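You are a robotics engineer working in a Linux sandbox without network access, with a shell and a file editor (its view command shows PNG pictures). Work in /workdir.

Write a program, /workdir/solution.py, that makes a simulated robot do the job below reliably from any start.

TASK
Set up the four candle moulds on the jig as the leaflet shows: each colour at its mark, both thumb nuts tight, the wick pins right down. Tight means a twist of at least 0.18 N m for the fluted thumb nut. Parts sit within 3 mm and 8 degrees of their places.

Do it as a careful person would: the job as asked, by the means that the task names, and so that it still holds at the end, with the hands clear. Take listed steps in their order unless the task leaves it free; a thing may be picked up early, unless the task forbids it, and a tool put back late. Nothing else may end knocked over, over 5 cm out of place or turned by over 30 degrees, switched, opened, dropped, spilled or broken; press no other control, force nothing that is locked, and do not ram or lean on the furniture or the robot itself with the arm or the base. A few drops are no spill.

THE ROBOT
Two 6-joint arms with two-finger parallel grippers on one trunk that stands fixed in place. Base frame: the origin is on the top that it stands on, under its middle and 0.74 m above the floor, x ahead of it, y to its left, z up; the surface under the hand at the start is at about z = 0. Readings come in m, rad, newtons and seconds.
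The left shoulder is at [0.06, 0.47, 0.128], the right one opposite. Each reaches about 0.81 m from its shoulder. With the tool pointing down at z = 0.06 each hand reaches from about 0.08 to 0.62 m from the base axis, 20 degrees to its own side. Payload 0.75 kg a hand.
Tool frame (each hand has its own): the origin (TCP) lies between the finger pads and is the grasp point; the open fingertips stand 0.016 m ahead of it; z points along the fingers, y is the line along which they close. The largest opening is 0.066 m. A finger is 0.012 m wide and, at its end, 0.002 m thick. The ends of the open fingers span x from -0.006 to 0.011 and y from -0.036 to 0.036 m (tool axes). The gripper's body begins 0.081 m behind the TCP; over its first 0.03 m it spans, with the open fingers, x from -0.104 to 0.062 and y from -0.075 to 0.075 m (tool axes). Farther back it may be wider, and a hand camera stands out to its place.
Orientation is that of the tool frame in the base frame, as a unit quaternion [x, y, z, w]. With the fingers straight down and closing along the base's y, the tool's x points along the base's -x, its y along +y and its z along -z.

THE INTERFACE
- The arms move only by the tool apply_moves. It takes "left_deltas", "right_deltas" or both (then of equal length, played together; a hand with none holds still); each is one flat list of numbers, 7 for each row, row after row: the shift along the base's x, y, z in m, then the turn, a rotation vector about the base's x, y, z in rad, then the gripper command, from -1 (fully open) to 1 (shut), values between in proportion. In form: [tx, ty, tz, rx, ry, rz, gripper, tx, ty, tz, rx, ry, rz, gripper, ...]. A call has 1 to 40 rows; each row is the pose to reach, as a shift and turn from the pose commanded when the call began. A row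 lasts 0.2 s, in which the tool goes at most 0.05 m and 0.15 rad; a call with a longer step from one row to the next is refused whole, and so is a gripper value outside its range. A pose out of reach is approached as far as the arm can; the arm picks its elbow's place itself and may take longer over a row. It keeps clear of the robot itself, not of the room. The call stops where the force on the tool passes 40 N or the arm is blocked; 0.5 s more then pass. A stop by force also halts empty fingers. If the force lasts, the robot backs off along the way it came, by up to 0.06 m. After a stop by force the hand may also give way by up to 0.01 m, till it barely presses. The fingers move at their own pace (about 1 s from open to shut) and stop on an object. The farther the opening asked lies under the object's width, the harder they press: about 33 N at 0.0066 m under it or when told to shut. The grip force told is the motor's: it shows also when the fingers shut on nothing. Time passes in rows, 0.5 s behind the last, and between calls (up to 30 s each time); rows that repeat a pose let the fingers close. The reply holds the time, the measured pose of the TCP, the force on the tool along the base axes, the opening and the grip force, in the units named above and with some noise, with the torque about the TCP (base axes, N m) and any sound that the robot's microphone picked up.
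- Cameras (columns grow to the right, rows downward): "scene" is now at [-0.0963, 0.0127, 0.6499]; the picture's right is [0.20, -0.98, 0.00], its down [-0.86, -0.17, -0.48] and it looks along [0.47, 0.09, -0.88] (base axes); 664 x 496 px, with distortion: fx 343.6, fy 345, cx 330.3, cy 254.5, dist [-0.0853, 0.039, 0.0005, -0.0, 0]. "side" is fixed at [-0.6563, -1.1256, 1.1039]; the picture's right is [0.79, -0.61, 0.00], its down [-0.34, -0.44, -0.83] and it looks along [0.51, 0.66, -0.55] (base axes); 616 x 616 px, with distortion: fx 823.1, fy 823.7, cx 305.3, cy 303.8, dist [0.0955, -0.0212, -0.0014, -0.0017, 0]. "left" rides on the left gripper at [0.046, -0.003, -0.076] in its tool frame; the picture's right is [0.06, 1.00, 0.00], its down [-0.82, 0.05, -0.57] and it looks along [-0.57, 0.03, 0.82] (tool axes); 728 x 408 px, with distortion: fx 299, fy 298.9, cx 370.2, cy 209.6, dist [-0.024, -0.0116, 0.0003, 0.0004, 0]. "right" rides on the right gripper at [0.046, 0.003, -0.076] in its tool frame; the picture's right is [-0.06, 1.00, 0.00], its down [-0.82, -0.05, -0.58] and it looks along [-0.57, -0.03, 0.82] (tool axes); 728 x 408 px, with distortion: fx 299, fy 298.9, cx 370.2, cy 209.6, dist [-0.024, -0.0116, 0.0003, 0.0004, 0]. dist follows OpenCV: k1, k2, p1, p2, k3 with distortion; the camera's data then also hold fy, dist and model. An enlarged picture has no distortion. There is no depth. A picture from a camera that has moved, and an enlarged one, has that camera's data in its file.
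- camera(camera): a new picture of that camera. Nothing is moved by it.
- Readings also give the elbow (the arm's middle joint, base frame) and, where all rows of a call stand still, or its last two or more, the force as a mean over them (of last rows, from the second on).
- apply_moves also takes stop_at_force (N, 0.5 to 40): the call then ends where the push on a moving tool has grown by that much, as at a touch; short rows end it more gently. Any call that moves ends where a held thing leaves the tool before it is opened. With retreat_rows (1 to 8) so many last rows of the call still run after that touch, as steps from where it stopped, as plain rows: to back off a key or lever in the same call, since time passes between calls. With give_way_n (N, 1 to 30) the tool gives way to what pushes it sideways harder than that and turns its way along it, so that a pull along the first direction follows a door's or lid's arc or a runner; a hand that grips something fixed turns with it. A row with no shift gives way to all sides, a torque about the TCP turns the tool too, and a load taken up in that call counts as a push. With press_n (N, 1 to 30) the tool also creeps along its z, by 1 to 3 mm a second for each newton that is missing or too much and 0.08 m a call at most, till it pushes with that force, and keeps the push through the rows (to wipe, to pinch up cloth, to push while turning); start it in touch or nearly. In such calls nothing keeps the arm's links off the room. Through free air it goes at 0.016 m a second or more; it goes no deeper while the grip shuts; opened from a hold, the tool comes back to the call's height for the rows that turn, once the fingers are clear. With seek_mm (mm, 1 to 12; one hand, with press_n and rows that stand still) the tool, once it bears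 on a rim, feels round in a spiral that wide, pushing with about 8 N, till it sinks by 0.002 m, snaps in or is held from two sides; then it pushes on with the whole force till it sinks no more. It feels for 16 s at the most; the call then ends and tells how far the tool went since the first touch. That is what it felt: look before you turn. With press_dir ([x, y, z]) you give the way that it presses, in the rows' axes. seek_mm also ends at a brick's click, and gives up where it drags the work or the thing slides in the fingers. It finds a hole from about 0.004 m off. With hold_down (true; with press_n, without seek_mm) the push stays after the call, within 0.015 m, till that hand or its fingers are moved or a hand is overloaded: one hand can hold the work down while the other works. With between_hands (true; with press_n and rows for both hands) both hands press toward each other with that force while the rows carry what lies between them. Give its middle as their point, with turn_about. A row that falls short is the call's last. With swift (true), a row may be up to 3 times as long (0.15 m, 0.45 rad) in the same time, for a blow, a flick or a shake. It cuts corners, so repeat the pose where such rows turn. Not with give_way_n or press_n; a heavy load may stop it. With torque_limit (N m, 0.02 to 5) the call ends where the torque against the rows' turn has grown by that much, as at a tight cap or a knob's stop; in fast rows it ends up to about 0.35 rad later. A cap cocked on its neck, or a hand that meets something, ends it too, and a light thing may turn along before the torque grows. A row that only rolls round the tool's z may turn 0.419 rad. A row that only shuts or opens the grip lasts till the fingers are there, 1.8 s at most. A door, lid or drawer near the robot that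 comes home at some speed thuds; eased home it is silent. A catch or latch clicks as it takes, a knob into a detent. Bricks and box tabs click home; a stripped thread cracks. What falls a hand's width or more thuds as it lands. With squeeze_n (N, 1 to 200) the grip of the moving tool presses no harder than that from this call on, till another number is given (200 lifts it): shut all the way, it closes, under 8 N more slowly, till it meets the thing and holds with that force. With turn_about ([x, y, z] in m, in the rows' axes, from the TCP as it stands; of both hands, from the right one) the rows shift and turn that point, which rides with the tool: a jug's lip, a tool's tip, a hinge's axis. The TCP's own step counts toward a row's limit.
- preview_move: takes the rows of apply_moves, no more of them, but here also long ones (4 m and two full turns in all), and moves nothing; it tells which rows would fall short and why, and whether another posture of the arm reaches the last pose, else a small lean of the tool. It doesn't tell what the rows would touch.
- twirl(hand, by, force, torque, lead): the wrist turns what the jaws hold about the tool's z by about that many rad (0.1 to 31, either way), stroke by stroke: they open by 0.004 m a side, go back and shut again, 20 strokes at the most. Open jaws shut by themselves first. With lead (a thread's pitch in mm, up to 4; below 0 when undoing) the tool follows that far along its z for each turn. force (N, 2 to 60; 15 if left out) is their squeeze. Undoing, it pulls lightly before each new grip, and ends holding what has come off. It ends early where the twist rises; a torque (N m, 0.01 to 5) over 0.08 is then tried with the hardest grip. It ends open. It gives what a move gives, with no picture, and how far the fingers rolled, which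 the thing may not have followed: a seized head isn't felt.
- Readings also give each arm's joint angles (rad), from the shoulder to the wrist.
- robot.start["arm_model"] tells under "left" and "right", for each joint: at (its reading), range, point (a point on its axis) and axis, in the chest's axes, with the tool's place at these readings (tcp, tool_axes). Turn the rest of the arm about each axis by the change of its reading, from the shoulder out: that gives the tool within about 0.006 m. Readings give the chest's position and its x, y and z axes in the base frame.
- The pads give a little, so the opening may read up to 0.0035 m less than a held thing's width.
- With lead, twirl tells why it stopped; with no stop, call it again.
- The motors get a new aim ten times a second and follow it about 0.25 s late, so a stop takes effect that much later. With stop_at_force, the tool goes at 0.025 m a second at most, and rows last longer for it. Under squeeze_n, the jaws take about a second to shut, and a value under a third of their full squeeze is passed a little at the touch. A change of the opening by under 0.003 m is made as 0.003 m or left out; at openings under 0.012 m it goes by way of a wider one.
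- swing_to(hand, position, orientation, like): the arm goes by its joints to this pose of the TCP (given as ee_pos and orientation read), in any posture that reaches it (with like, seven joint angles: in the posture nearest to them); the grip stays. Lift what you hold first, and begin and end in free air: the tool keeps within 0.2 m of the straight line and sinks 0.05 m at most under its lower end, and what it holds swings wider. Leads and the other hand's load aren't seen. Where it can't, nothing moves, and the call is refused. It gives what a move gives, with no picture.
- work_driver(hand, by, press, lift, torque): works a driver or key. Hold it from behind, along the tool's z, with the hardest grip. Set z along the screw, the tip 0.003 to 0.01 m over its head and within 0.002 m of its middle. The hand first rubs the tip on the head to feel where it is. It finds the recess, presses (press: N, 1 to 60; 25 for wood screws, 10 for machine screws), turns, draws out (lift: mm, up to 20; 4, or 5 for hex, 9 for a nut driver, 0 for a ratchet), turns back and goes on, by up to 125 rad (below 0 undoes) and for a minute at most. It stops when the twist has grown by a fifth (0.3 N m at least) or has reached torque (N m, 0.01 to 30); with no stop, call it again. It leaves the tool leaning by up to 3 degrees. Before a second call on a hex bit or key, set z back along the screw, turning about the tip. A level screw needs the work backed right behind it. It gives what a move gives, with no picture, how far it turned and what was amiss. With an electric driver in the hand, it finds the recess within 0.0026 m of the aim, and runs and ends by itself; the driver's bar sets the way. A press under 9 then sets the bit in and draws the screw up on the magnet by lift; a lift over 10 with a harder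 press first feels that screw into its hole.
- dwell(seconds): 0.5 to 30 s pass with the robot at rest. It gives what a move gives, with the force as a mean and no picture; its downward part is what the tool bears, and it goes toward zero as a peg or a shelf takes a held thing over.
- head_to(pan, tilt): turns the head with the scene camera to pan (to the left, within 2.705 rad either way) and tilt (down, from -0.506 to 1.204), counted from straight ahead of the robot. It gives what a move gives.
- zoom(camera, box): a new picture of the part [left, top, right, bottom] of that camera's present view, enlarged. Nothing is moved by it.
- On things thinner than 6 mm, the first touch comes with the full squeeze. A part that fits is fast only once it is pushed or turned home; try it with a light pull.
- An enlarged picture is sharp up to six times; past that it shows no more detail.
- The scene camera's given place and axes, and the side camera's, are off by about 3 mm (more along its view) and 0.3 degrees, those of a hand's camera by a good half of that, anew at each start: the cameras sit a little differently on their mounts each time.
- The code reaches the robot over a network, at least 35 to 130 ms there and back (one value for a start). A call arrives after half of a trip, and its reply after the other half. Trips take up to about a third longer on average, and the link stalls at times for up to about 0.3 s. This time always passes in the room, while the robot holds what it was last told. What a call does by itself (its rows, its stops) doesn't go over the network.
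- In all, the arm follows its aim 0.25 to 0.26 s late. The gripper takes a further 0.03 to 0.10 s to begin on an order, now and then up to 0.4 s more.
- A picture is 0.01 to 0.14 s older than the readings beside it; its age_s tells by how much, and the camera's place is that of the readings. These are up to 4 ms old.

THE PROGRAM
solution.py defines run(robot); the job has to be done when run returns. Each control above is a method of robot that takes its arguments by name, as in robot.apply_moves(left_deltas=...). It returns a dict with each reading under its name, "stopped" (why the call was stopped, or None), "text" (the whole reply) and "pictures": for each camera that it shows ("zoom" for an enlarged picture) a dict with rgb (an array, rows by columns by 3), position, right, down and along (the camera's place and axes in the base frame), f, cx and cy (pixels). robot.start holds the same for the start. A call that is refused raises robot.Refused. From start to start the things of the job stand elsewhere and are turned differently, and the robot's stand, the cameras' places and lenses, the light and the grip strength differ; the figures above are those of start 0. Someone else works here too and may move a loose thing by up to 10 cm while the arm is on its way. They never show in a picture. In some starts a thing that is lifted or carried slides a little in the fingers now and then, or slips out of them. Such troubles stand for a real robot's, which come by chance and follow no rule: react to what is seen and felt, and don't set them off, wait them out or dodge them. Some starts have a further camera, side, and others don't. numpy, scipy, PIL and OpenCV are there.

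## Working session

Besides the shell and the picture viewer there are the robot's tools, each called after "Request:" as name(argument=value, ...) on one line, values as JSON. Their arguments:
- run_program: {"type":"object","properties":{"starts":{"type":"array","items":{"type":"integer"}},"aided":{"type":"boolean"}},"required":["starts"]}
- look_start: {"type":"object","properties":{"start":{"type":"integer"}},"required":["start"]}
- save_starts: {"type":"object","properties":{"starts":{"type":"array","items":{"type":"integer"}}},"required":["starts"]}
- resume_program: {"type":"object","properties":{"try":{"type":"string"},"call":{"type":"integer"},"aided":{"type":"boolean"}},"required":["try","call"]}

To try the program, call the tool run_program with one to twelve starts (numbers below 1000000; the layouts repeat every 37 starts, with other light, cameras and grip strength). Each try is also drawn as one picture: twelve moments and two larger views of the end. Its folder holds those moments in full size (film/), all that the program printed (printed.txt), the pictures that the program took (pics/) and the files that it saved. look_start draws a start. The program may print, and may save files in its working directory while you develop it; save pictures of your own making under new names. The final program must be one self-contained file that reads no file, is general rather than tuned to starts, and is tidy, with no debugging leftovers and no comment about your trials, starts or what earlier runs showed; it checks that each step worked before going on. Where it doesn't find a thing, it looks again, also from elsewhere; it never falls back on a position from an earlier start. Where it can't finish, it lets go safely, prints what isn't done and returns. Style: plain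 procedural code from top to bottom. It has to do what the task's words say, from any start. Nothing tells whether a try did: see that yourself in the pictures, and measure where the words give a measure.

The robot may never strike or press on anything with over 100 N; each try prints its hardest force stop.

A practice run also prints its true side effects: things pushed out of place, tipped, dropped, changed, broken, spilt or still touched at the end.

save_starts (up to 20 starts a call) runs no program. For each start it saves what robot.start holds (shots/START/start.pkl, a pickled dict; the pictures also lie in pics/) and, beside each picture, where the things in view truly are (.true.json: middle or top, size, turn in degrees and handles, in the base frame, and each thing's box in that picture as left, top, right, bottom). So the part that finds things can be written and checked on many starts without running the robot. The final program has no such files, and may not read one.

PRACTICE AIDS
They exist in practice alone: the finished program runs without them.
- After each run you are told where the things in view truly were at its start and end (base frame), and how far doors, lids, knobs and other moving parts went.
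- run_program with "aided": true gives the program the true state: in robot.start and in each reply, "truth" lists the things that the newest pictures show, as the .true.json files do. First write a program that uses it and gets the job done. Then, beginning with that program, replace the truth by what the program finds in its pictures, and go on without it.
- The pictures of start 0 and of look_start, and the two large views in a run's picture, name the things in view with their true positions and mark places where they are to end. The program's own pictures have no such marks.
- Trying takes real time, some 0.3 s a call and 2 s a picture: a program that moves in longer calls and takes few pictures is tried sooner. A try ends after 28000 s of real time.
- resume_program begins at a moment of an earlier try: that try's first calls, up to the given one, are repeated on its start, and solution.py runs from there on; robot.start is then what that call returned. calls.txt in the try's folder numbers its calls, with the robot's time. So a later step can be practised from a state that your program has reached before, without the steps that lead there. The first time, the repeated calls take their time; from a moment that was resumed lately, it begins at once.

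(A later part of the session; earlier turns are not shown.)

```bash
cd /workdir; ls; ls src dev runs; wc src/*; cat src/a_base.py src/b_model.py src/c_parts.py
```

```text
dev
mont.py
pics
runs
shots
solution.py
src
start0
dev:
a1.py
a2.py
all.pkl
build.py
c1.py
c2.py
cam.py
e1.py
e2.py
e3.py
e4.py
e5.py
f1.py
g1.pkl
g1.py
g2.py
g3.py
g4.py
geo.py
geo2.py
h1.pkl
h1.py
h2.py
j1.py
j2.py
j3.py
j4.py
jig.pkl
kin.py
ld.py
mos.py
p1.py
rec.py
tr.py
vol.npz
xlib.py
xmove.py

runs:
002_start0
003_start0
004_start0
004_start12
004_start18
005_start0
005_start2
005_start6
005_start7
006_start1
006_start10
006_start13
006_start15
006_start17
006_start2
006_start3
006_start4
006_start5
006_start7
006_start8
006_start9
007_start1
007_start7
008_start1
008_start7

src:
a_base.py
b_model.py
c_parts.py
d_fit.py
e_arm.py
f_hand.py
g_find.py
h_survey.py
i_plan.py
   83   312  2064 src/a_base.py
   84   523  3724 src/b_model.py
   64   359  2754 src/c_parts.py
  177  1312  9431 src/d_fit.py
  236  1441 10801 src/e_arm.py
  107   747  5335 src/f_hand.py
  180  1314  9775 src/g_find.py
  161   934  7379 src/h_survey.py
  140  1035  7489 src/i_plan.py
 1232  7977 58752 total
"""Sets up the four candle moulds on the jig in the leaflet's order: seals, tubes, caps, bars, nuts, wick pins.

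Every part is found in the head camera, measured again in the hand camera before it is gripped, and steered
onto its place by fitting wire models of the jig and of the held part to the hand camera's pictures.
Lengths are in metres and angles in radians; a pose is a 4 x 4 matrix in the base frame.
"""
import functools

import cv2
import numpy as np
from scipy.spatial import ConvexHull, cKDTree
from scipy.spatial.transform import Rotation

MM = 0.001
DEG = np.pi / 180


# ---------------------------------------------------------------- poses

def rot_z(a):
    return np.array([[np.cos(a), -np.sin(a), 0], [np.sin(a), np.cos(a), 0], [0, 0, 1.0]])


def rot_y(a):
    return np.array([[np.cos(a), 0, np.sin(a)], [0, 1.0, 0], [-np.sin(a), 0, np.cos(a)]])


def rot_of(vector):
    return cv2.Rodrigues(np.array(vector, float))[0]


def vec_of(R):
    return Rotation.from_matrix(R).as_rotvec()


def make_pose(p, R=None):
    T = np.eye(4)
    T[:3, 3] = p
    if R is not None:
        T[:3, :3] = R
    return T


def inverse(T):
    return make_pose(-T[:3, :3].T @ T[:3, 3], T[:3, :3].T)


def carry(T, points):
    return np.asarray(points) @ T[:3, :3].T + T[:3, 3]


def shifted(T, d):
    return make_pose(T[:3, 3] + d, T[:3, :3])


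def nudged(T, x, pivot=None):
    """The pose turned by x[3:] about the pivot (its own origin if none is given) and shifted by x[:3]."""
    pivot = T[:3, 3] if pivot is None else pivot
    R = rot_of(x[3:])
    return make_pose(pivot + R @ (T[:3, 3] - pivot) + x[:3], R @ T[:3, :3])


def gap(A, B):
    """The shift and turn that take pose B to pose A."""
    return np.r_[A[:3, 3] - B[:3, 3], vec_of(A[:3, :3] @ B[:3, :3].T)]


def yaw_of(T):
    return np.arctan2(T[1, 0] - T[0, 1], T[0, 0] + T[1, 1])


def lean_of(T):
    return np.arccos(np.clip(T[2, 2], -1, 1))


def wrap(a, period=2 * np.pi):
    return (a + period / 2) % period - period / 2


def length(v):
    return np.linalg.norm(v, axis=-1)


# ---------------------------------------------------------------- wire models (built in mm, kept in m)

def new_model():
    return {"points": np.zeros((0, 3)), "tangents": np.zeros((0, 3)), "barrels": [], "solids": []}


def add_line(model, a, b, count=None):
    a, b = np.array(a, float), np.array(b, float)
    count = count or max(2, int(length(b - a) / 2.17))
    s = (np.arange(count)[:, None] + 0.75) / (count + 0.5)
    model["points"] = np.vstack([model["points"], (a + s * (b - a)) * MM])
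    model["tangents"] = np.vstack([model["tangents"], np.tile((b - a) / length(b - a), (count, 1))])


def corners(sides, half, z, at=(0, 0)):
    """Corners of a rectangle (half is a pair) or of a regular polygon that has a flat toward x."""
    if np.ndim(half):
        xy = np.array([[1, 1], [-1, 1], [-1, -1], [1, -1]]) * np.array(half, float)
    else:
        a = (np.arange(sides) + 0.5) * 2 * np.pi / sides
        xy = np.c_[np.cos(a), np.sin(a)] * half / np.cos(np.pi / sides)
    return np.c_[xy + at, np.full(len(xy), float(z))]


def add_rim(model, sides, half, z, at=(0, 0)):
    """A level outline; no sides means a circle."""
    if sides:
        c = corners(sides, half, z, at)
        for a, b in zip(c, np.roll(c, -1, 0)):
            add_line(model, a, b)
        return
    count = 56 if half > 10.2 else 24
    a = np.arange(count) * 2 * np.pi / count
    ring = np.c_[at[0] + half * np.cos(a), at[1] + half * np.sin(a), np.full(count, z)]
    model["points"] = np.vstack([model["points"], ring * MM])
    model["tangents"] = np.vstack([model["tangents"], np.c_[-np.sin(a), np.cos(a), 0 * a]])


def add_flanks(model, sides, half, z0, z1, at=(0, 0)):
    """The upright edges of a prism, or the two outlines of a cylinder."""
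    if not sides:
        model["barrels"].append(np.array([at[0], at[1], half, z0, z1]) * MM)
        return
    for a, b in zip(corners(sides, half, z0, at), corners(sides, half, z1, at)):
        add_line(model, a, b)


def walls(sides, half, at, grow):
    """The upright planes of a prism as rows (normal, offset), moved outward by grow."""
    count = sides or 24
    a = np.arange(count) * 2 * np.pi / count
    normals = np.c_[np.cos(a), np.sin(a), 0 * a]
    reach = np.tile(half, 2) if np.ndim(half) else half * (1 if sides or grow > 0 else np.cos(np.pi / count))
    return np.c_[normals, (reach + grow + normals[:, :2] @ at) * MM]


def add_solid(model, sides, half, z0, z1, at=(0, 0), bore=0, bore_sides=None):
    """A prism that hides what lies behind it."""
    planes = np.vstack([walls(sides, half, at, -0.1), [0, 0, 1, (z1 - 0.1) * MM], [0, 0, -1, -(z0 + 0.1) * MM]])
    hole = walls(sides if bore_sides is None else bore_sides, bore, at, 0.1) if bore else None
    model["solids"].append((planes, hole))


def add_prism(model, sides, half, z0, z1, at=(0, 0), bore=0):
    add_solid(model, sides, half, z0, z1, at, bore)
    add_flanks(model, sides, half, z0, z1, at)
    for z in (z0, z1):
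        add_rim(model, sides, half, z, at)
        if bore:
            add_rim(model, sides, bore, z, at)


def add_model(model, other, pose):
    """Joins another model to this one, at a pose that keeps it upright."""
    def moved(planes):
        normals = planes[:, :3] @ pose[:3, :3].T
        return np.c_[normals, planes[:, 3] + normals @ pose[:3, 3]]

    model["points"] = np.vstack([model["points"], carry(pose, other["points"])])
    model["tangents"] = np.vstack([model["tangents"], other["tangents"] @ pose[:3, :3].T])
    model["barrels"] += [np.r_[carry(pose, [x, y, 0])[:2], r, z0, z1] for x, y, r, z0, z1 in other["barrels"]]
    model["solids"] += [(moved(planes), None if hole is None else moved(hole)) for planes, hole in other["solids"]]


# ---------------------------------------------------------------- the kit (mm)

COLOURS = ("pink", "teal", "yellow", "purple")
SIDES = dict(zip(COLOURS, (0, 4, 6, 8)))
BORE = dict(zip(COLOURS, (18.95, 16.0, 18.0, 18.5)))
STATION_Y = dict(zip(COLOURS, (128, 38, -38, -128)))
STUD_Y = (83, -83)
PLATE_TOP, SPIGOT_TOP, STUD_TOP = 16, 34, 130
SEAT_Z = {"seal": 16, "tube": 24, "cap": 87, "bar": 101, "nut": 111, "pin": 20}
HEIGHT = {"seal": 8, "tube": 70, "cap": 23, "bar": 10, "nut": 16, "pin": 108}
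RACK_TOP, RACK_PITCH, PIN_FOOT = 40, 40, 4.5


def jig_model():
    model = new_model()
    add_solid(model, 4, (43.5, 168.5), 0, PLATE_TOP)
    add_rim(model, 4, (44.4, 169.4), PLATE_TOP - 0.4)
    for colour in COLOURS:
        sides, half, at = SIDES[colour], BORE[colour] - 0.5, (0, STATION_Y[colour])
        spigot = new_model()
        add_prism(spigot, sides, half, PLATE_TOP, SPIGOT_TOP - 2)
        add_solid(spigot, sides, half - 2, PLATE_TOP, SPIGOT_TOP, bore=6.4)
        add_rim(spigot, sides, half - 2, SPIGOT_TOP)
        add_rim(spigot, sides, 6.4, SPIGOT_TOP)
        add_model(model, spigot, make_pose([0, at[1] * MM, 0], rot_z(90 * DEG)))
        add_rim(model, 4, (4, 15), PLATE_TOP + 0.2, (-38.1, at[1]))
    for y in STUD_Y:
        add_solid(model, 0, 3.8, PLATE_TOP, STUD_TOP - 1, (0, y))
        add_flanks(model, 0, 3.8, PLATE_TOP, STUD_TOP - 1.5, (0, y))
        add_rim(model, 0, 3.6, STUD_TOP - 0.6, (0, y))
        add_rim(model, 0, 3.8, PLATE_TOP, (0, y))
    return model


def part_model(kind, colour=None):
    """A part with its origin in the middle of its foot."""
    model, sides, bore = new_model(), SIDES.get(colour), BORE.get(colour)
    if kind == "seal":
        add_prism(model, sides, bore + 7.9, 0.4, 7.6, bore=bore + 0.15)
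    elif kind == "tube":
        add_prism(model, sides, bore + 3.3, 0.4, 69.6, bore=bore - 0.15)
    elif kind == "cap":
        add_solid(model, sides, bore + 4.9, 6.6, 13.6, bore=bore - 4.6)
        add_flanks(model, sides, bore + 4.9, 6.6, 13.6)
        for half, z in ((bore + 4.9, 6.6), (bore + 4.9, 13.6), (bore - 4.6, 13.6)):
            add_rim(model, sides, half, z)
        add_solid(model, 0, 6.2, 0, 22.4)
        add_flanks(model, 0, 6.25, 13.6, 22)
        add_rim(model, 0, 6.25, 22.5)
        add_rim(model, 0, 3.8, 22.9)
    elif kind == "bar":
        add_prism(model, 4, (57.9, 10), 0.4, 9.9)
        for x, radius in ((-45, 6.85), (0, 4.4), (45, 6.85)):
            add_rim(model, 0, radius, 9.9, (x, 0))
    elif kind == "nut":
        add_prism(model, 12, 14.4, 5.8, 15.3)
        add_rim(model, 0, 4.2, 15.6)
    else:
        add_prism(model, 0, 8.8, 91, 106)
        add_rim(model, 0, 6.95, 108.2)
        add_flanks(model, 0, 1.95, 1, 91)
    return model
```

```bash
cd /workdir; cat src/d_fit.py src/e_arm.py
```

```text
# ---------------------------------------------------------------- pictures and model fitting

def make_view(picture, pose=None):
    """A picture with its lens and its camera's pose, which is the one read unless another is given."""
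    u, _, vt = np.linalg.svd(np.c_[picture["right"], picture["down"], picture["along"]])
    read = make_pose(picture["position"], u @ vt)
    return {"rgb": np.asarray(picture["rgb"], np.float32), "read": read, "pose": read if pose is None else pose,
            "f": np.array([picture["f"], picture.get("fy", picture["f"])]),
            "centre": np.array([picture["cx"], picture["cy"]]),
            "dist": np.array(picture.get("dist", np.zeros(5)), float), "cache": {}}


def project(view, points):
    """Pixels of points of the base frame; those behind the camera land far outside the picture."""
    local = carry(inverse(view["pose"]), points)
    xy = local[..., :2] / np.maximum(local[..., 2:], 1e-4)
    x, y = xy[..., 0], xy[..., 1]
    r2 = np.minimum(x * x + y * y, 3.0)
    k1, k2, p1, p2 = view["dist"][:4]
    s = 1 + k1 * r2 + k2 * r2 * r2
    bent = np.stack([x * s + 2 * p1 * x * y + p2 * (r2 + 2 * x * x), y * s + p1 * (r2 + 2 * y * y) + 2 * p2 * x * y], -1)
    return bent * view["f"] + view["centre"]


def onto_level(view, pixels, z):
    """Where the rays through these pixels meet the level z."""
    K = np.array([[view["f"][0], 0, view["centre"][0]], [0, view["f"][1], view["centre"][1]], [0, 0, 1]])
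    xy = cv2.undistortPoints(np.array(pixels, float).reshape(-1, 1, 2), K, view["dist"])[:, 0]
    rays = np.c_[xy, np.ones(len(xy))] @ view["pose"][:3, :3].T
    eye = view["pose"][:3, 3]
    return eye + rays * (z - eye[2]) / np.minimum(rays[:, 2:], -1e-3)


def in_frame(view, pixels, margin=3):
    size = np.array(view["rgb"].shape[1::-1])
    return ((pixels > margin) & (pixels < size - 1 - margin)).all(-1)


def span_inside(planes, points, rays):
    """The stretch of each ray (0 at its point, 1 at the eye) that lies inside a convex body."""
    rate = rays @ planes[:, :3].T
    t = (planes[:, 3] - points @ planes[:, :3].T) / np.where(np.abs(rate) < 1e-12, 1e-12, rate)
    return np.where(rate < -1e-12, t, -9).max(1), np.where(rate >= -1e-12, t, 9).min(1)


def unhidden(eye, points, bodies):
    """Which points the eye sees past the bodies, each a (model, pose)."""
    seen = np.ones(len(points), bool)
    for model, pose in bodies:
        back = inverse(pose)
        for planes, hole in model["solids"]:
            index = np.flatnonzero(seen)
            local = carry(back, points[index])
            rays = carry(back, eye) - local
            first, last = span_inside(planes, local, rays)
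            first, last = np.maximum(first, 0), np.minimum(last, 1)
            blocked = last > first
            if hole is not None and blocked.any():
                into, out = span_inside(hole, local, rays)
                blocked &= (into > first) | (out < last)
            seen[index[blocked]] = False
    return seen


def outline(model, pose, eye):
    """Points and tangents of a model's edges in the base frame, with its cylinders' outlines as the eye sees them."""
    points, tangents = [model["points"]], [model["tangents"]]
    local = carry(inverse(pose), eye)
    for x, y, r, z0, z1 in model["barrels"]:
        toward = np.arctan2(local[1] - y, local[0] - x)
        spread = np.arccos(min(1, r / max(1e-6, np.hypot(local[0] - x, local[1] - y))))
        count = max(2, int((z1 - z0) / (2.17 * MM)))
        z = z0 + (z1 - z0) * (np.arange(count) + 0.75) / (count + 0.5)
        for a in (toward - spread, toward + spread):
            points.append(np.c_[np.full(count, x + r * np.cos(a)), np.full(count, y + r * np.sin(a)), z])
            tangents.append(np.tile([0, 0, 1.0], (count, 1)))
    return carry(pose, np.vstack(points)), np.vstack(tangents) @ pose[:3, :3].T


def edges_in_view(view, bodies, others=()):
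    """The visible edge points of the bodies: in space, in pixels, their normals in the picture, and their indices."""
    eye = view["pose"][:3, 3]
    parts = [outline(model, pose, eye) for model, pose in bodies]
    points, tangents = np.vstack([p[0] for p in parts]), np.vstack([p[1] for p in parts])
    index = np.flatnonzero(in_frame(view, project(view, points)))
    index = index[unhidden(eye, points[index], list(bodies) + list(others))]
    points = points[index]
    pixels = project(view, points)
    along = project(view, points + 1e-4 * tangents[index]) - pixels
    along /= length(along)[:, None] + 1e-12
    return points, pixels, np.c_[-along[:, 1], along[:, 0]], index


def smoothed(view, sigma):
    if sigma not in view["cache"]:
        view["cache"][sigma] = cv2.GaussianBlur(40 * np.log(view["rgb"] + 40), (0, 0), sigma)
    return view["cache"][sigma]


def sample(image, pixels):
    return cv2.remap(image, pixels.astype(np.float32), None, cv2.INTER_LINEAR, borderMode=cv2.BORDER_REPLICATE)


def edge_peaks(view, pixels, normals, reach):
    """Across each edge point, the places (px) and the strengths of the colour steps within reach."""
    offsets = np.arange(-np.ceil(reach) - 2, np.ceil(reach) + 2.5)
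    across = pixels[:, None] + offsets[None, :, None] * normals[:, None]
    along = np.c_[normals[:, 1], -normals[:, 0]][:, None]
    profile = sum(sample(smoothed(view, 0.8), across + k * along) for k in (-2, -1, 0, 1, 2)) / 5
    step = length(profile[:, 2:] - profile[:, :-2]) / 2
    a, b, c = step[:, :-2], step[:, 1:-1], step[:, 2:]
    peak = (b >= a) & (b > c)
    place = offsets[2:-2] + np.where(peak, 0.5 * (a - c) / np.minimum(a - 2 * b + c, -1e-6), 0)
    return place, np.where(peak, b * b / (b * b + 1.2 ** 2), 0)


def pixel_rates(view, points, normals, pivot):
    """How far each edge point moves along its normal (px) for each shift of its body and turn about the pivot."""
    here = project(view, points)
    rate = np.stack([((project(view, points + 1e-5 * e) - here) * normals).sum(1) for e in np.eye(3)], 1) / 1e-5
    return np.c_[rate, np.cross(points - pivot, rate)]


def fit_edges(views, bodies, spread, others=(), pivot=None, reaches=(8, 4, 2), expected=None):
    """Moves the bodies as one until their edges lie on the pictures' edges.

    spread gives how far they may be off (shift, then turn about the pivot) from where they are, or from where the
    motion expected puts them. Returns the motion, the share of edge points that found an edge, and the covariance.
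    """
    pivot = bodies[0][1][:3, 3] if pivot is None else pivot
    prior = np.diag(1 / np.square(spread)) if np.ndim(spread) == 1 else np.linalg.inv(spread)
    anchor = make_pose(pivot) if expected is None else expected @ make_pose(pivot)
    motion, share, weight = np.eye(4), 0.0, prior
    for reach in reaches:
        moved = [(model, motion @ pose) for model, pose in bodies]
        found = [edges_in_view(view, moved, others) for view in views]
        found = [(view,) + f for view, f in zip(views, found) if len(f[0]) > 3]
        if not found:
            return motion, 0.0, np.linalg.inv(prior)
        centre = carry(motion, pivot)
        J = np.vstack([pixel_rates(view, points, normals, centre) for view, points, _, normals, _ in found])
        peaks = [edge_peaks(view, pixels, normals, reach) for view, _, pixels, normals, _ in found]
        place, strength = np.vstack([p[0] for p in peaks]), np.vstack([p[1] for p in peaks])
        off, x = gap(motion @ make_pose(pivot), anchor), np.zeros(6)
        for width in np.geomspace(reach / 2, max(0.6, reach / 5), 6):
            fit = strength * np.exp(-0.5 * np.square((place - (J @ x)[:, None]) / width))
            w = fit.sum(1) / (fit.sum(1) + 0.25) / max(1.0, width) ** 2 / 4
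            aim = (fit * place).sum(1) / (fit.sum(1) + 1e-9)
            weight = J.T @ (J * w[:, None]) + prior
            x = np.linalg.solve(weight, J.T @ (w * aim) - prior @ off)
        share = np.mean(((np.abs(place - (J @ x)[:, None]) < 1.2) * strength).max(1) > 0.25)
        motion = nudged(motion, x, centre)
    return motion, share, np.linalg.inv(weight)


def edge_energy(view, sigma):
    """For each pixel, its colour gradient as a doubled-angle vector that saturates at clear edges."""
    if ("energy", sigma) not in view["cache"]:
        image = smoothed(view, sigma)
        gx, gy = cv2.Sobel(image, -1, 1, 0, scale=sigma / 8), cv2.Sobel(image, -1, 0, 1, scale=sigma / 8)
        xx, yy, xy = (gx * gx).sum(2), (gy * gy).sum(2), (gx * gy).sum(2)
        view["cache"]["energy", sigma] = np.dstack([xx - yy, 2 * xy]) / (xx + yy + 2.5 ** 2)[..., None]
    return view["cache"]["energy", sigma]


def best_shift(view, pixels, normals, reach, sigma):
    """The shift in the picture (px, up to reach) that lays these edge points best on edges, and how well."""
    energy = np.pad(edge_energy(view, sigma), ((reach, reach), (reach, reach), (0, 0)))
    doubled = np.c_[normals[:, 0] ** 2 - normals[:, 1] ** 2, 2 * normals[:, 0] * normals[:, 1]].astype(np.float32)
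    stride, size = max(1, int(sigma)), 2 * reach + 1
    score = np.zeros(energy[:size:stride, :size:stride, 0].shape, np.float32)
    for (u, v), d in zip(np.rint(pixels).astype(int), doubled):
        score += np.maximum(energy[v:v + size:stride, u:u + size:stride] @ d, 0)
    row, column = np.unravel_index(score.argmax(), score.shape)
    return np.array([column, row]) * stride - reach, score.max() / max(len(pixels), 20)


# ---------------------------------------------------------------- the arms

HANDS = ("left", "right")
SHOULDER = {"left": np.array([0.06, 0.47, 0.128]), "right": np.array([0.06, -0.47, 0.128])}
SIGNS = {"left": np.array([-1, 1, 1, -1, 1, -1]), "right": np.ones(6)}
UPPER_ARM, FOREARM, WRIST_TO_TCP, BEND = 0.30594, 0.300, 0.1997, 0.1974
LOWEST = np.array([-2.6, -1.7, 0.55, -2.6, 0.3, -2.98])
HIGHEST = np.array([2.6, 1.15, 2.9, 2.6, 2.15, 2.98])
SAG_AND_FRICTION = np.array([[0, 3.0], [-22.8, 17.6], [-5.6, 8.5], [0, 3.5], [0, 4.6], [0, 3.0]]) * 1e-3
SCATTER = np.array([2, 2.8, 4, 2, 3.3, 2.5]) * 1e-3
FULL_OPEN = 66 * MM
LOCAL_DOUBT = np.r_[[1.2 * MM] * 3, [0.25 * DEG] * 3]
ERROR_DOUBT = np.r_[[0.03] * 6, [5 * MM] * 3, [0.015] * 3, [0.7 * MM] * 3, [0.003] * 3, 0.05, 0.05, 0.1, 0.1, LOCAL_DOUBT]

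cell = {}
arms = {}


class Trouble(Exception):
    """A step has gone wrong and has to be begun again."""


def attitude(heading, tilt=0.0):
    """Fingers down, the hand camera looking toward the heading, the fingertips swung that way by the tilt."""
    return rot_z(heading) @ rot_y(-tilt) @ np.diag([-1.0, 1, -1])


def forward(hand, q):
    """The tool's pose at these joint angles, and its Jacobian."""
    waist = rot_z(q[0])
    forearm = waist @ rot_y(q[1] + q[2])
    rolled = forearm @ rot_z(q[3])
    R = rolled @ rot_y(q[4]) @ rot_z(q[5])
    elbow = SHOULDER[hand] + waist @ rot_y(q[1] + BEND)[:, 2] * UPPER_ARM
    wrist = elbow + forearm[:, 2] * FOREARM
    p = wrist + R[:, 2] * WRIST_TO_TCP
    axes = np.array([[0, 0, 1.0], waist[:, 1], waist[:, 1], forearm[:, 2], rolled[:, 1], R[:, 2]])
    hinges = np.array([SHOULDER[hand], SHOULDER[hand], elbow, wrist, wrist, wrist])
    return make_pose(p, R), np.vstack([np.cross(axes, p - hinges).T, axes.T])


def backward(hand, T, roll=0.0):
    """The joint angles for a pose, with the wrist's roll nearest to the one given; out of reach the arm is straight."""
    w = T[:3, 3] - T[:3, 2] * WRIST_TO_TCP - SHOULDER[hand]
    waist = np.arctan2(w[1], w[0])
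    bend = np.arccos(np.clip((w @ w - UPPER_ARM ** 2 - FOREARM ** 2) / (2 * UPPER_ARM * FOREARM), -1, 1))
    raised = np.arctan2(length(w[:2]), w[2]) - np.arctan2(FOREARM * np.sin(bend), UPPER_ARM + FOREARM * np.cos(bend))
    M = (rot_z(waist) @ rot_y(raised + bend)).T @ T[:3, :3]
    return np.array([waist, raised - BEND, bend + BEND, np.arctan2(M[1, 2], M[0, 2]), np.arccos(np.clip(M[2, 2], -1, 1)),
                     roll + wrap(np.arctan2(M[2, 1], -M[2, 0]) - roll)])


def margin_of(q):
    return min((q - LOWEST).min(), (HIGHEST - q).min())


def about(offset):
    """Takes a shift and turn about one point to the same motion about a point that lies offset from it."""
    M = np.eye(6)
    M[:3, 3:] = np.cross(offset, np.eye(3))
    return M


def error_basis(hand, q):
    """How the true tool pose follows from joint offsets, the arm's mount, the tool's mount, sag and a local rest."""
    T, J = forward(hand, q)
    out = length((T[:3, 3] - 0.15 * T[:3, 2] - SHOULDER[hand])[:2])
    sag = np.c_[J[:, 1] * (out - 0.45), J[:, 2] * (np.sin(q[1] + q[2]) - 1), J[:, 3] * J[2, 3], J[:, 4] * J[2, 4]]
    return np.hstack([J, about(T[:3, 3] - SHOULDER[hand]), np.kron(np.eye(2), T[:3, :3]), sag, np.eye(6)])


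def tool_pose(hand, q=None):
    """Where the tool truly is at these joint readings, as far as the pictures have told."""
    q, error = arms[hand]["q"] if q is None else q, arms[hand]["error"]
    return nudged(forward(hand, q + error[:6])[0], error_basis(hand, q)[:, 6:] @ error[6:])


def joints_for(hand, T, roll=0.0):
    """The joint readings at which the tool truly has this pose."""
    error = arms[hand]["error"]
    q = backward(hand, T, roll)
    for _ in range(2):
        q = backward(hand, nudged(T, -error_basis(hand, q)[:, 6:] @ error[6:]), roll) - error[:6]
    return q


def take_readings(reply):
    for hand, arm in arms.items():
        q = np.array(reply[hand + "_joint angles"])[[0, 1, 3, 4, 5, 6]] * SIGNS[hand]
        T, J = forward(hand, q)
        read = make_pose(reply[hand + "_ee_pos"], Rotation.from_quat(reply[hand + "_orientation"]).as_matrix())
        weighed = J.T / np.square([0.1 * MM] * 3 + [0.0007] * 3)
        arm["q"] = q + np.linalg.solve(weighed @ J + np.eye(6) / 0.0006 ** 2, weighed @ gap(read, T))
        arm["width"], arm["squeeze"] = reply[hand + "_width"], reply[hand + "_grip_force"]
    return reply


def set_up_arms(start):
    for hand in HANDS:
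        arms[hand] = {"error": np.zeros(len(ERROR_DOUBT)), "doubt": np.diag(ERROR_DOUBT ** 2), "opening": FULL_OPEN,
                      "lag": np.zeros((6, 2)), "lag doubt": np.array([np.diag([0.7, 0.4]) * s * s for s in SCATTER]),
                      "holds": None, "in step": False, "knows jig": False}
    take_readings(start)
    for hand, arm in arms.items():
        arm["command"], arm["looked at"] = arm["q"].copy(), arm["q"].copy()
        arm["eye"] = inverse(forward(hand, arm["q"])[0]) @ make_view(start["pictures"][hand])["read"]


def lag_at(hand, q):
    """For each joint, how far its command must be ahead for the weight, and for friction either way."""
    out = UPPER_ARM * np.sin(q[1] + BEND) + FOREARM * np.sin(q[1] + q[2])
    return SAG_AND_FRICTION + arms[hand]["lag"] + np.outer(np.eye(6)[1], [-0.056, 0.038]) * (out - 0.45)


def lose_command(hand):
    """After a call that ends where it likes, the command is taken to lie where the arm has come to rest."""
    arms[hand]["command"], arms[hand]["in step"] = arms[hand]["q"].copy(), False


def regain_command(hand):
    """In free air, an absolute move to about where the tool is makes its commanded pose known again."""
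    arm = arms[hand]
    command = np.clip(arm["q"] + lag_at(hand, arm["q"]) @ [1, 0], LOWEST, HIGHEST)
    T, like = forward(hand, command)[0], np.insert(arm["q"] * SIGNS[hand], 2, 0)
    try:
        take_readings(cell["robot"].swing_to(hand=hand, position=T[:3, 3].tolist(), like=like.tolist(),
                                             orientation=Rotation.from_matrix(T[:3, :3]).as_quat().tolist()))
        arm["command"], arm["in step"] = command, True
    except cell["robot"].Refused:
        pass


def send(hand, commands, **options):
    """Plays joint commands, in as many rows and calls as they need."""
    arm, rows, last = arms[hand], [], arms[hand]["command"]
    for command in commands:
        step = gap(forward(hand, command)[0], forward(hand, last)[0])
        count = max(length(step[:3]) / 0.044, length(step[3:]) / 0.13, np.abs(command - last).max() / 0.13)
        rows += list(np.linspace(last, command, int(count) + 2)[1:])
        last = command
    grip = float(np.clip(1 - 2 * arm["opening"] / FULL_OPEN, -1, 1))
    while rows:
        count = 40 if np.abs(np.array(rows[:40]) - arm["command"]).sum(1).max() < 2.8 else 16
        part, rows = rows[:count], rows[count:]
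        start = forward(hand, arm["command"])[0]
        deltas = [float(v) for q in part for v in np.r_[gap(forward(hand, q)[0], start), grip]]
        reply = take_readings(cell["robot"].apply_moves(**{hand + "_deltas": deltas}, **options))
        arm["command"] = part[-1]
        if reply["stopped"]:
            lose_command(hand)
            raise Trouble(f"the {hand} arm was stopped: {reply['stopped']}")


def drive(hand, path, free=True):
    """Leads the joints through these readings; each command is ahead by what weight and friction hold back.

    Moves through free air teach how much that is.
    """
    arm, commands = arms[hand], []
    last, way, run = arm["q"], np.zeros(6), np.zeros(6)
    for q in path:
        moves = np.abs(q - last) > np.where(way * (q - last) > 0, 0, 0.001)
        turned = moves & (np.sign(q - last) != way)
        run = np.where(turned, 0, run) + moves * np.abs(q - last)
        way, last = np.where(moves, np.sign(q - last), way), np.where(moves, q, last)
        commands.append(last + (lag_at(hand, last) * np.c_[np.ones(6), way]).sum(1))
    send(hand, commands)
    if free and arm["in step"]:
        for j in np.flatnonzero(run > 0.006):
            H, P = np.array([1, way[j]]), arm["lag doubt"][j] + np.diag([0.02, 0.004]) * SCATTER[j] ** 2
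            gain = P @ H / (H @ P @ H + SCATTER[j] ** 2)
            arm["lag"][j] += gain * np.clip(last[j] - arm["q"][j], -3 * SCATTER[j], 3 * SCATTER[j])
            arm["lag doubt"][j] = P - np.outer(gain, H @ P)


def relax(hand):
    """Takes the push off the tool where it stands."""
    drive(hand, [arms[hand]["q"]], free=False)


def set_fingers(hand, opening, **options):
    arms[hand]["opening"] = float(np.clip(opening, 0, FULL_OPEN))
    send(hand, [arms[hand]["command"]], **options)


def glide(hand, goal, step=0.02, free=True):
    """Moves the tool along a straight line, by about step metres a row."""
    start, path = tool_pose(hand), [arms[hand]["q"]]
    way = gap(goal, start)
    for s in np.linspace(0, 1, int(max(length(way[:3]) / step, length(way[3:]) / 0.12)) + 2)[1:]:
        path.append(joints_for(hand, nudged(start, s * way), path[-1][5]))
    if margin_of(path[-1]) < -0.06:
        raise Trouble(f"the {hand} arm does not reach that far")
    drive(hand, path[1:], free=free)


def eased(hand, T, roll=0.0):
    """The joints for a pose in passing; where the arm does not reach it, the tool leans outward until it does."""
    out = T[:3, 3] - SHOULDER[hand]
    axis = np.array([out[1], -out[0], 0]) / length(out[:2])
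    for lean in np.arange(0, 60, 2) * DEG:
        q = joints_for(hand, nudged(T, np.r_[0, 0, 0, lean * axis]), roll)
        if q[2] > LOWEST[2] and q[4] < HIGHEST[4]:
            break
    return q


def rising(hand, T, roll, height):
    """The joints along the way straight up from a pose to a height."""
    rise = max(height - T[2, 3], 0)
    return [eased(hand, shifted(T, [0, 0, z]), roll) for z in np.linspace(0, rise, int(rise / 0.03) + 2)]


def travel(hand, goal, height):
    """Takes the tool up to a height, across, and down to the goal."""
    up = rising(hand, tool_pose(hand), arms[hand]["q"][5], height)
    if not arms[hand]["in step"]:
        drive(hand, up[1:])
        regain_command(hand)
        up = up[-1:] * 2
    down = rising(hand, goal, joints_for(hand, goal)[5], height)[::-1]
    count = int(np.abs(down[0] - up[-1]).max() / 0.1) + 2
    across = []
    for q in np.linspace(up[-1], down[0], count)[1:-1]:
        T = tool_pose(hand, q)
        across.append(eased(hand, shifted(T, [0, 0, max(height - T[2, 3], 0)]), q[5]))
    drive(hand, up[1:] + across + down)


def park(hand):
    """Takes the hand out to its own side, clear of the work and of the head camera's view."""
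    goal = make_pose(SHOULDER[hand] + [0.21, 0, 0.172], attitude(0))
    if length(tool_pose(hand)[:3, 3] - goal[:3, 3]) > 0.04:
        travel(hand, goal, 0.22)
```

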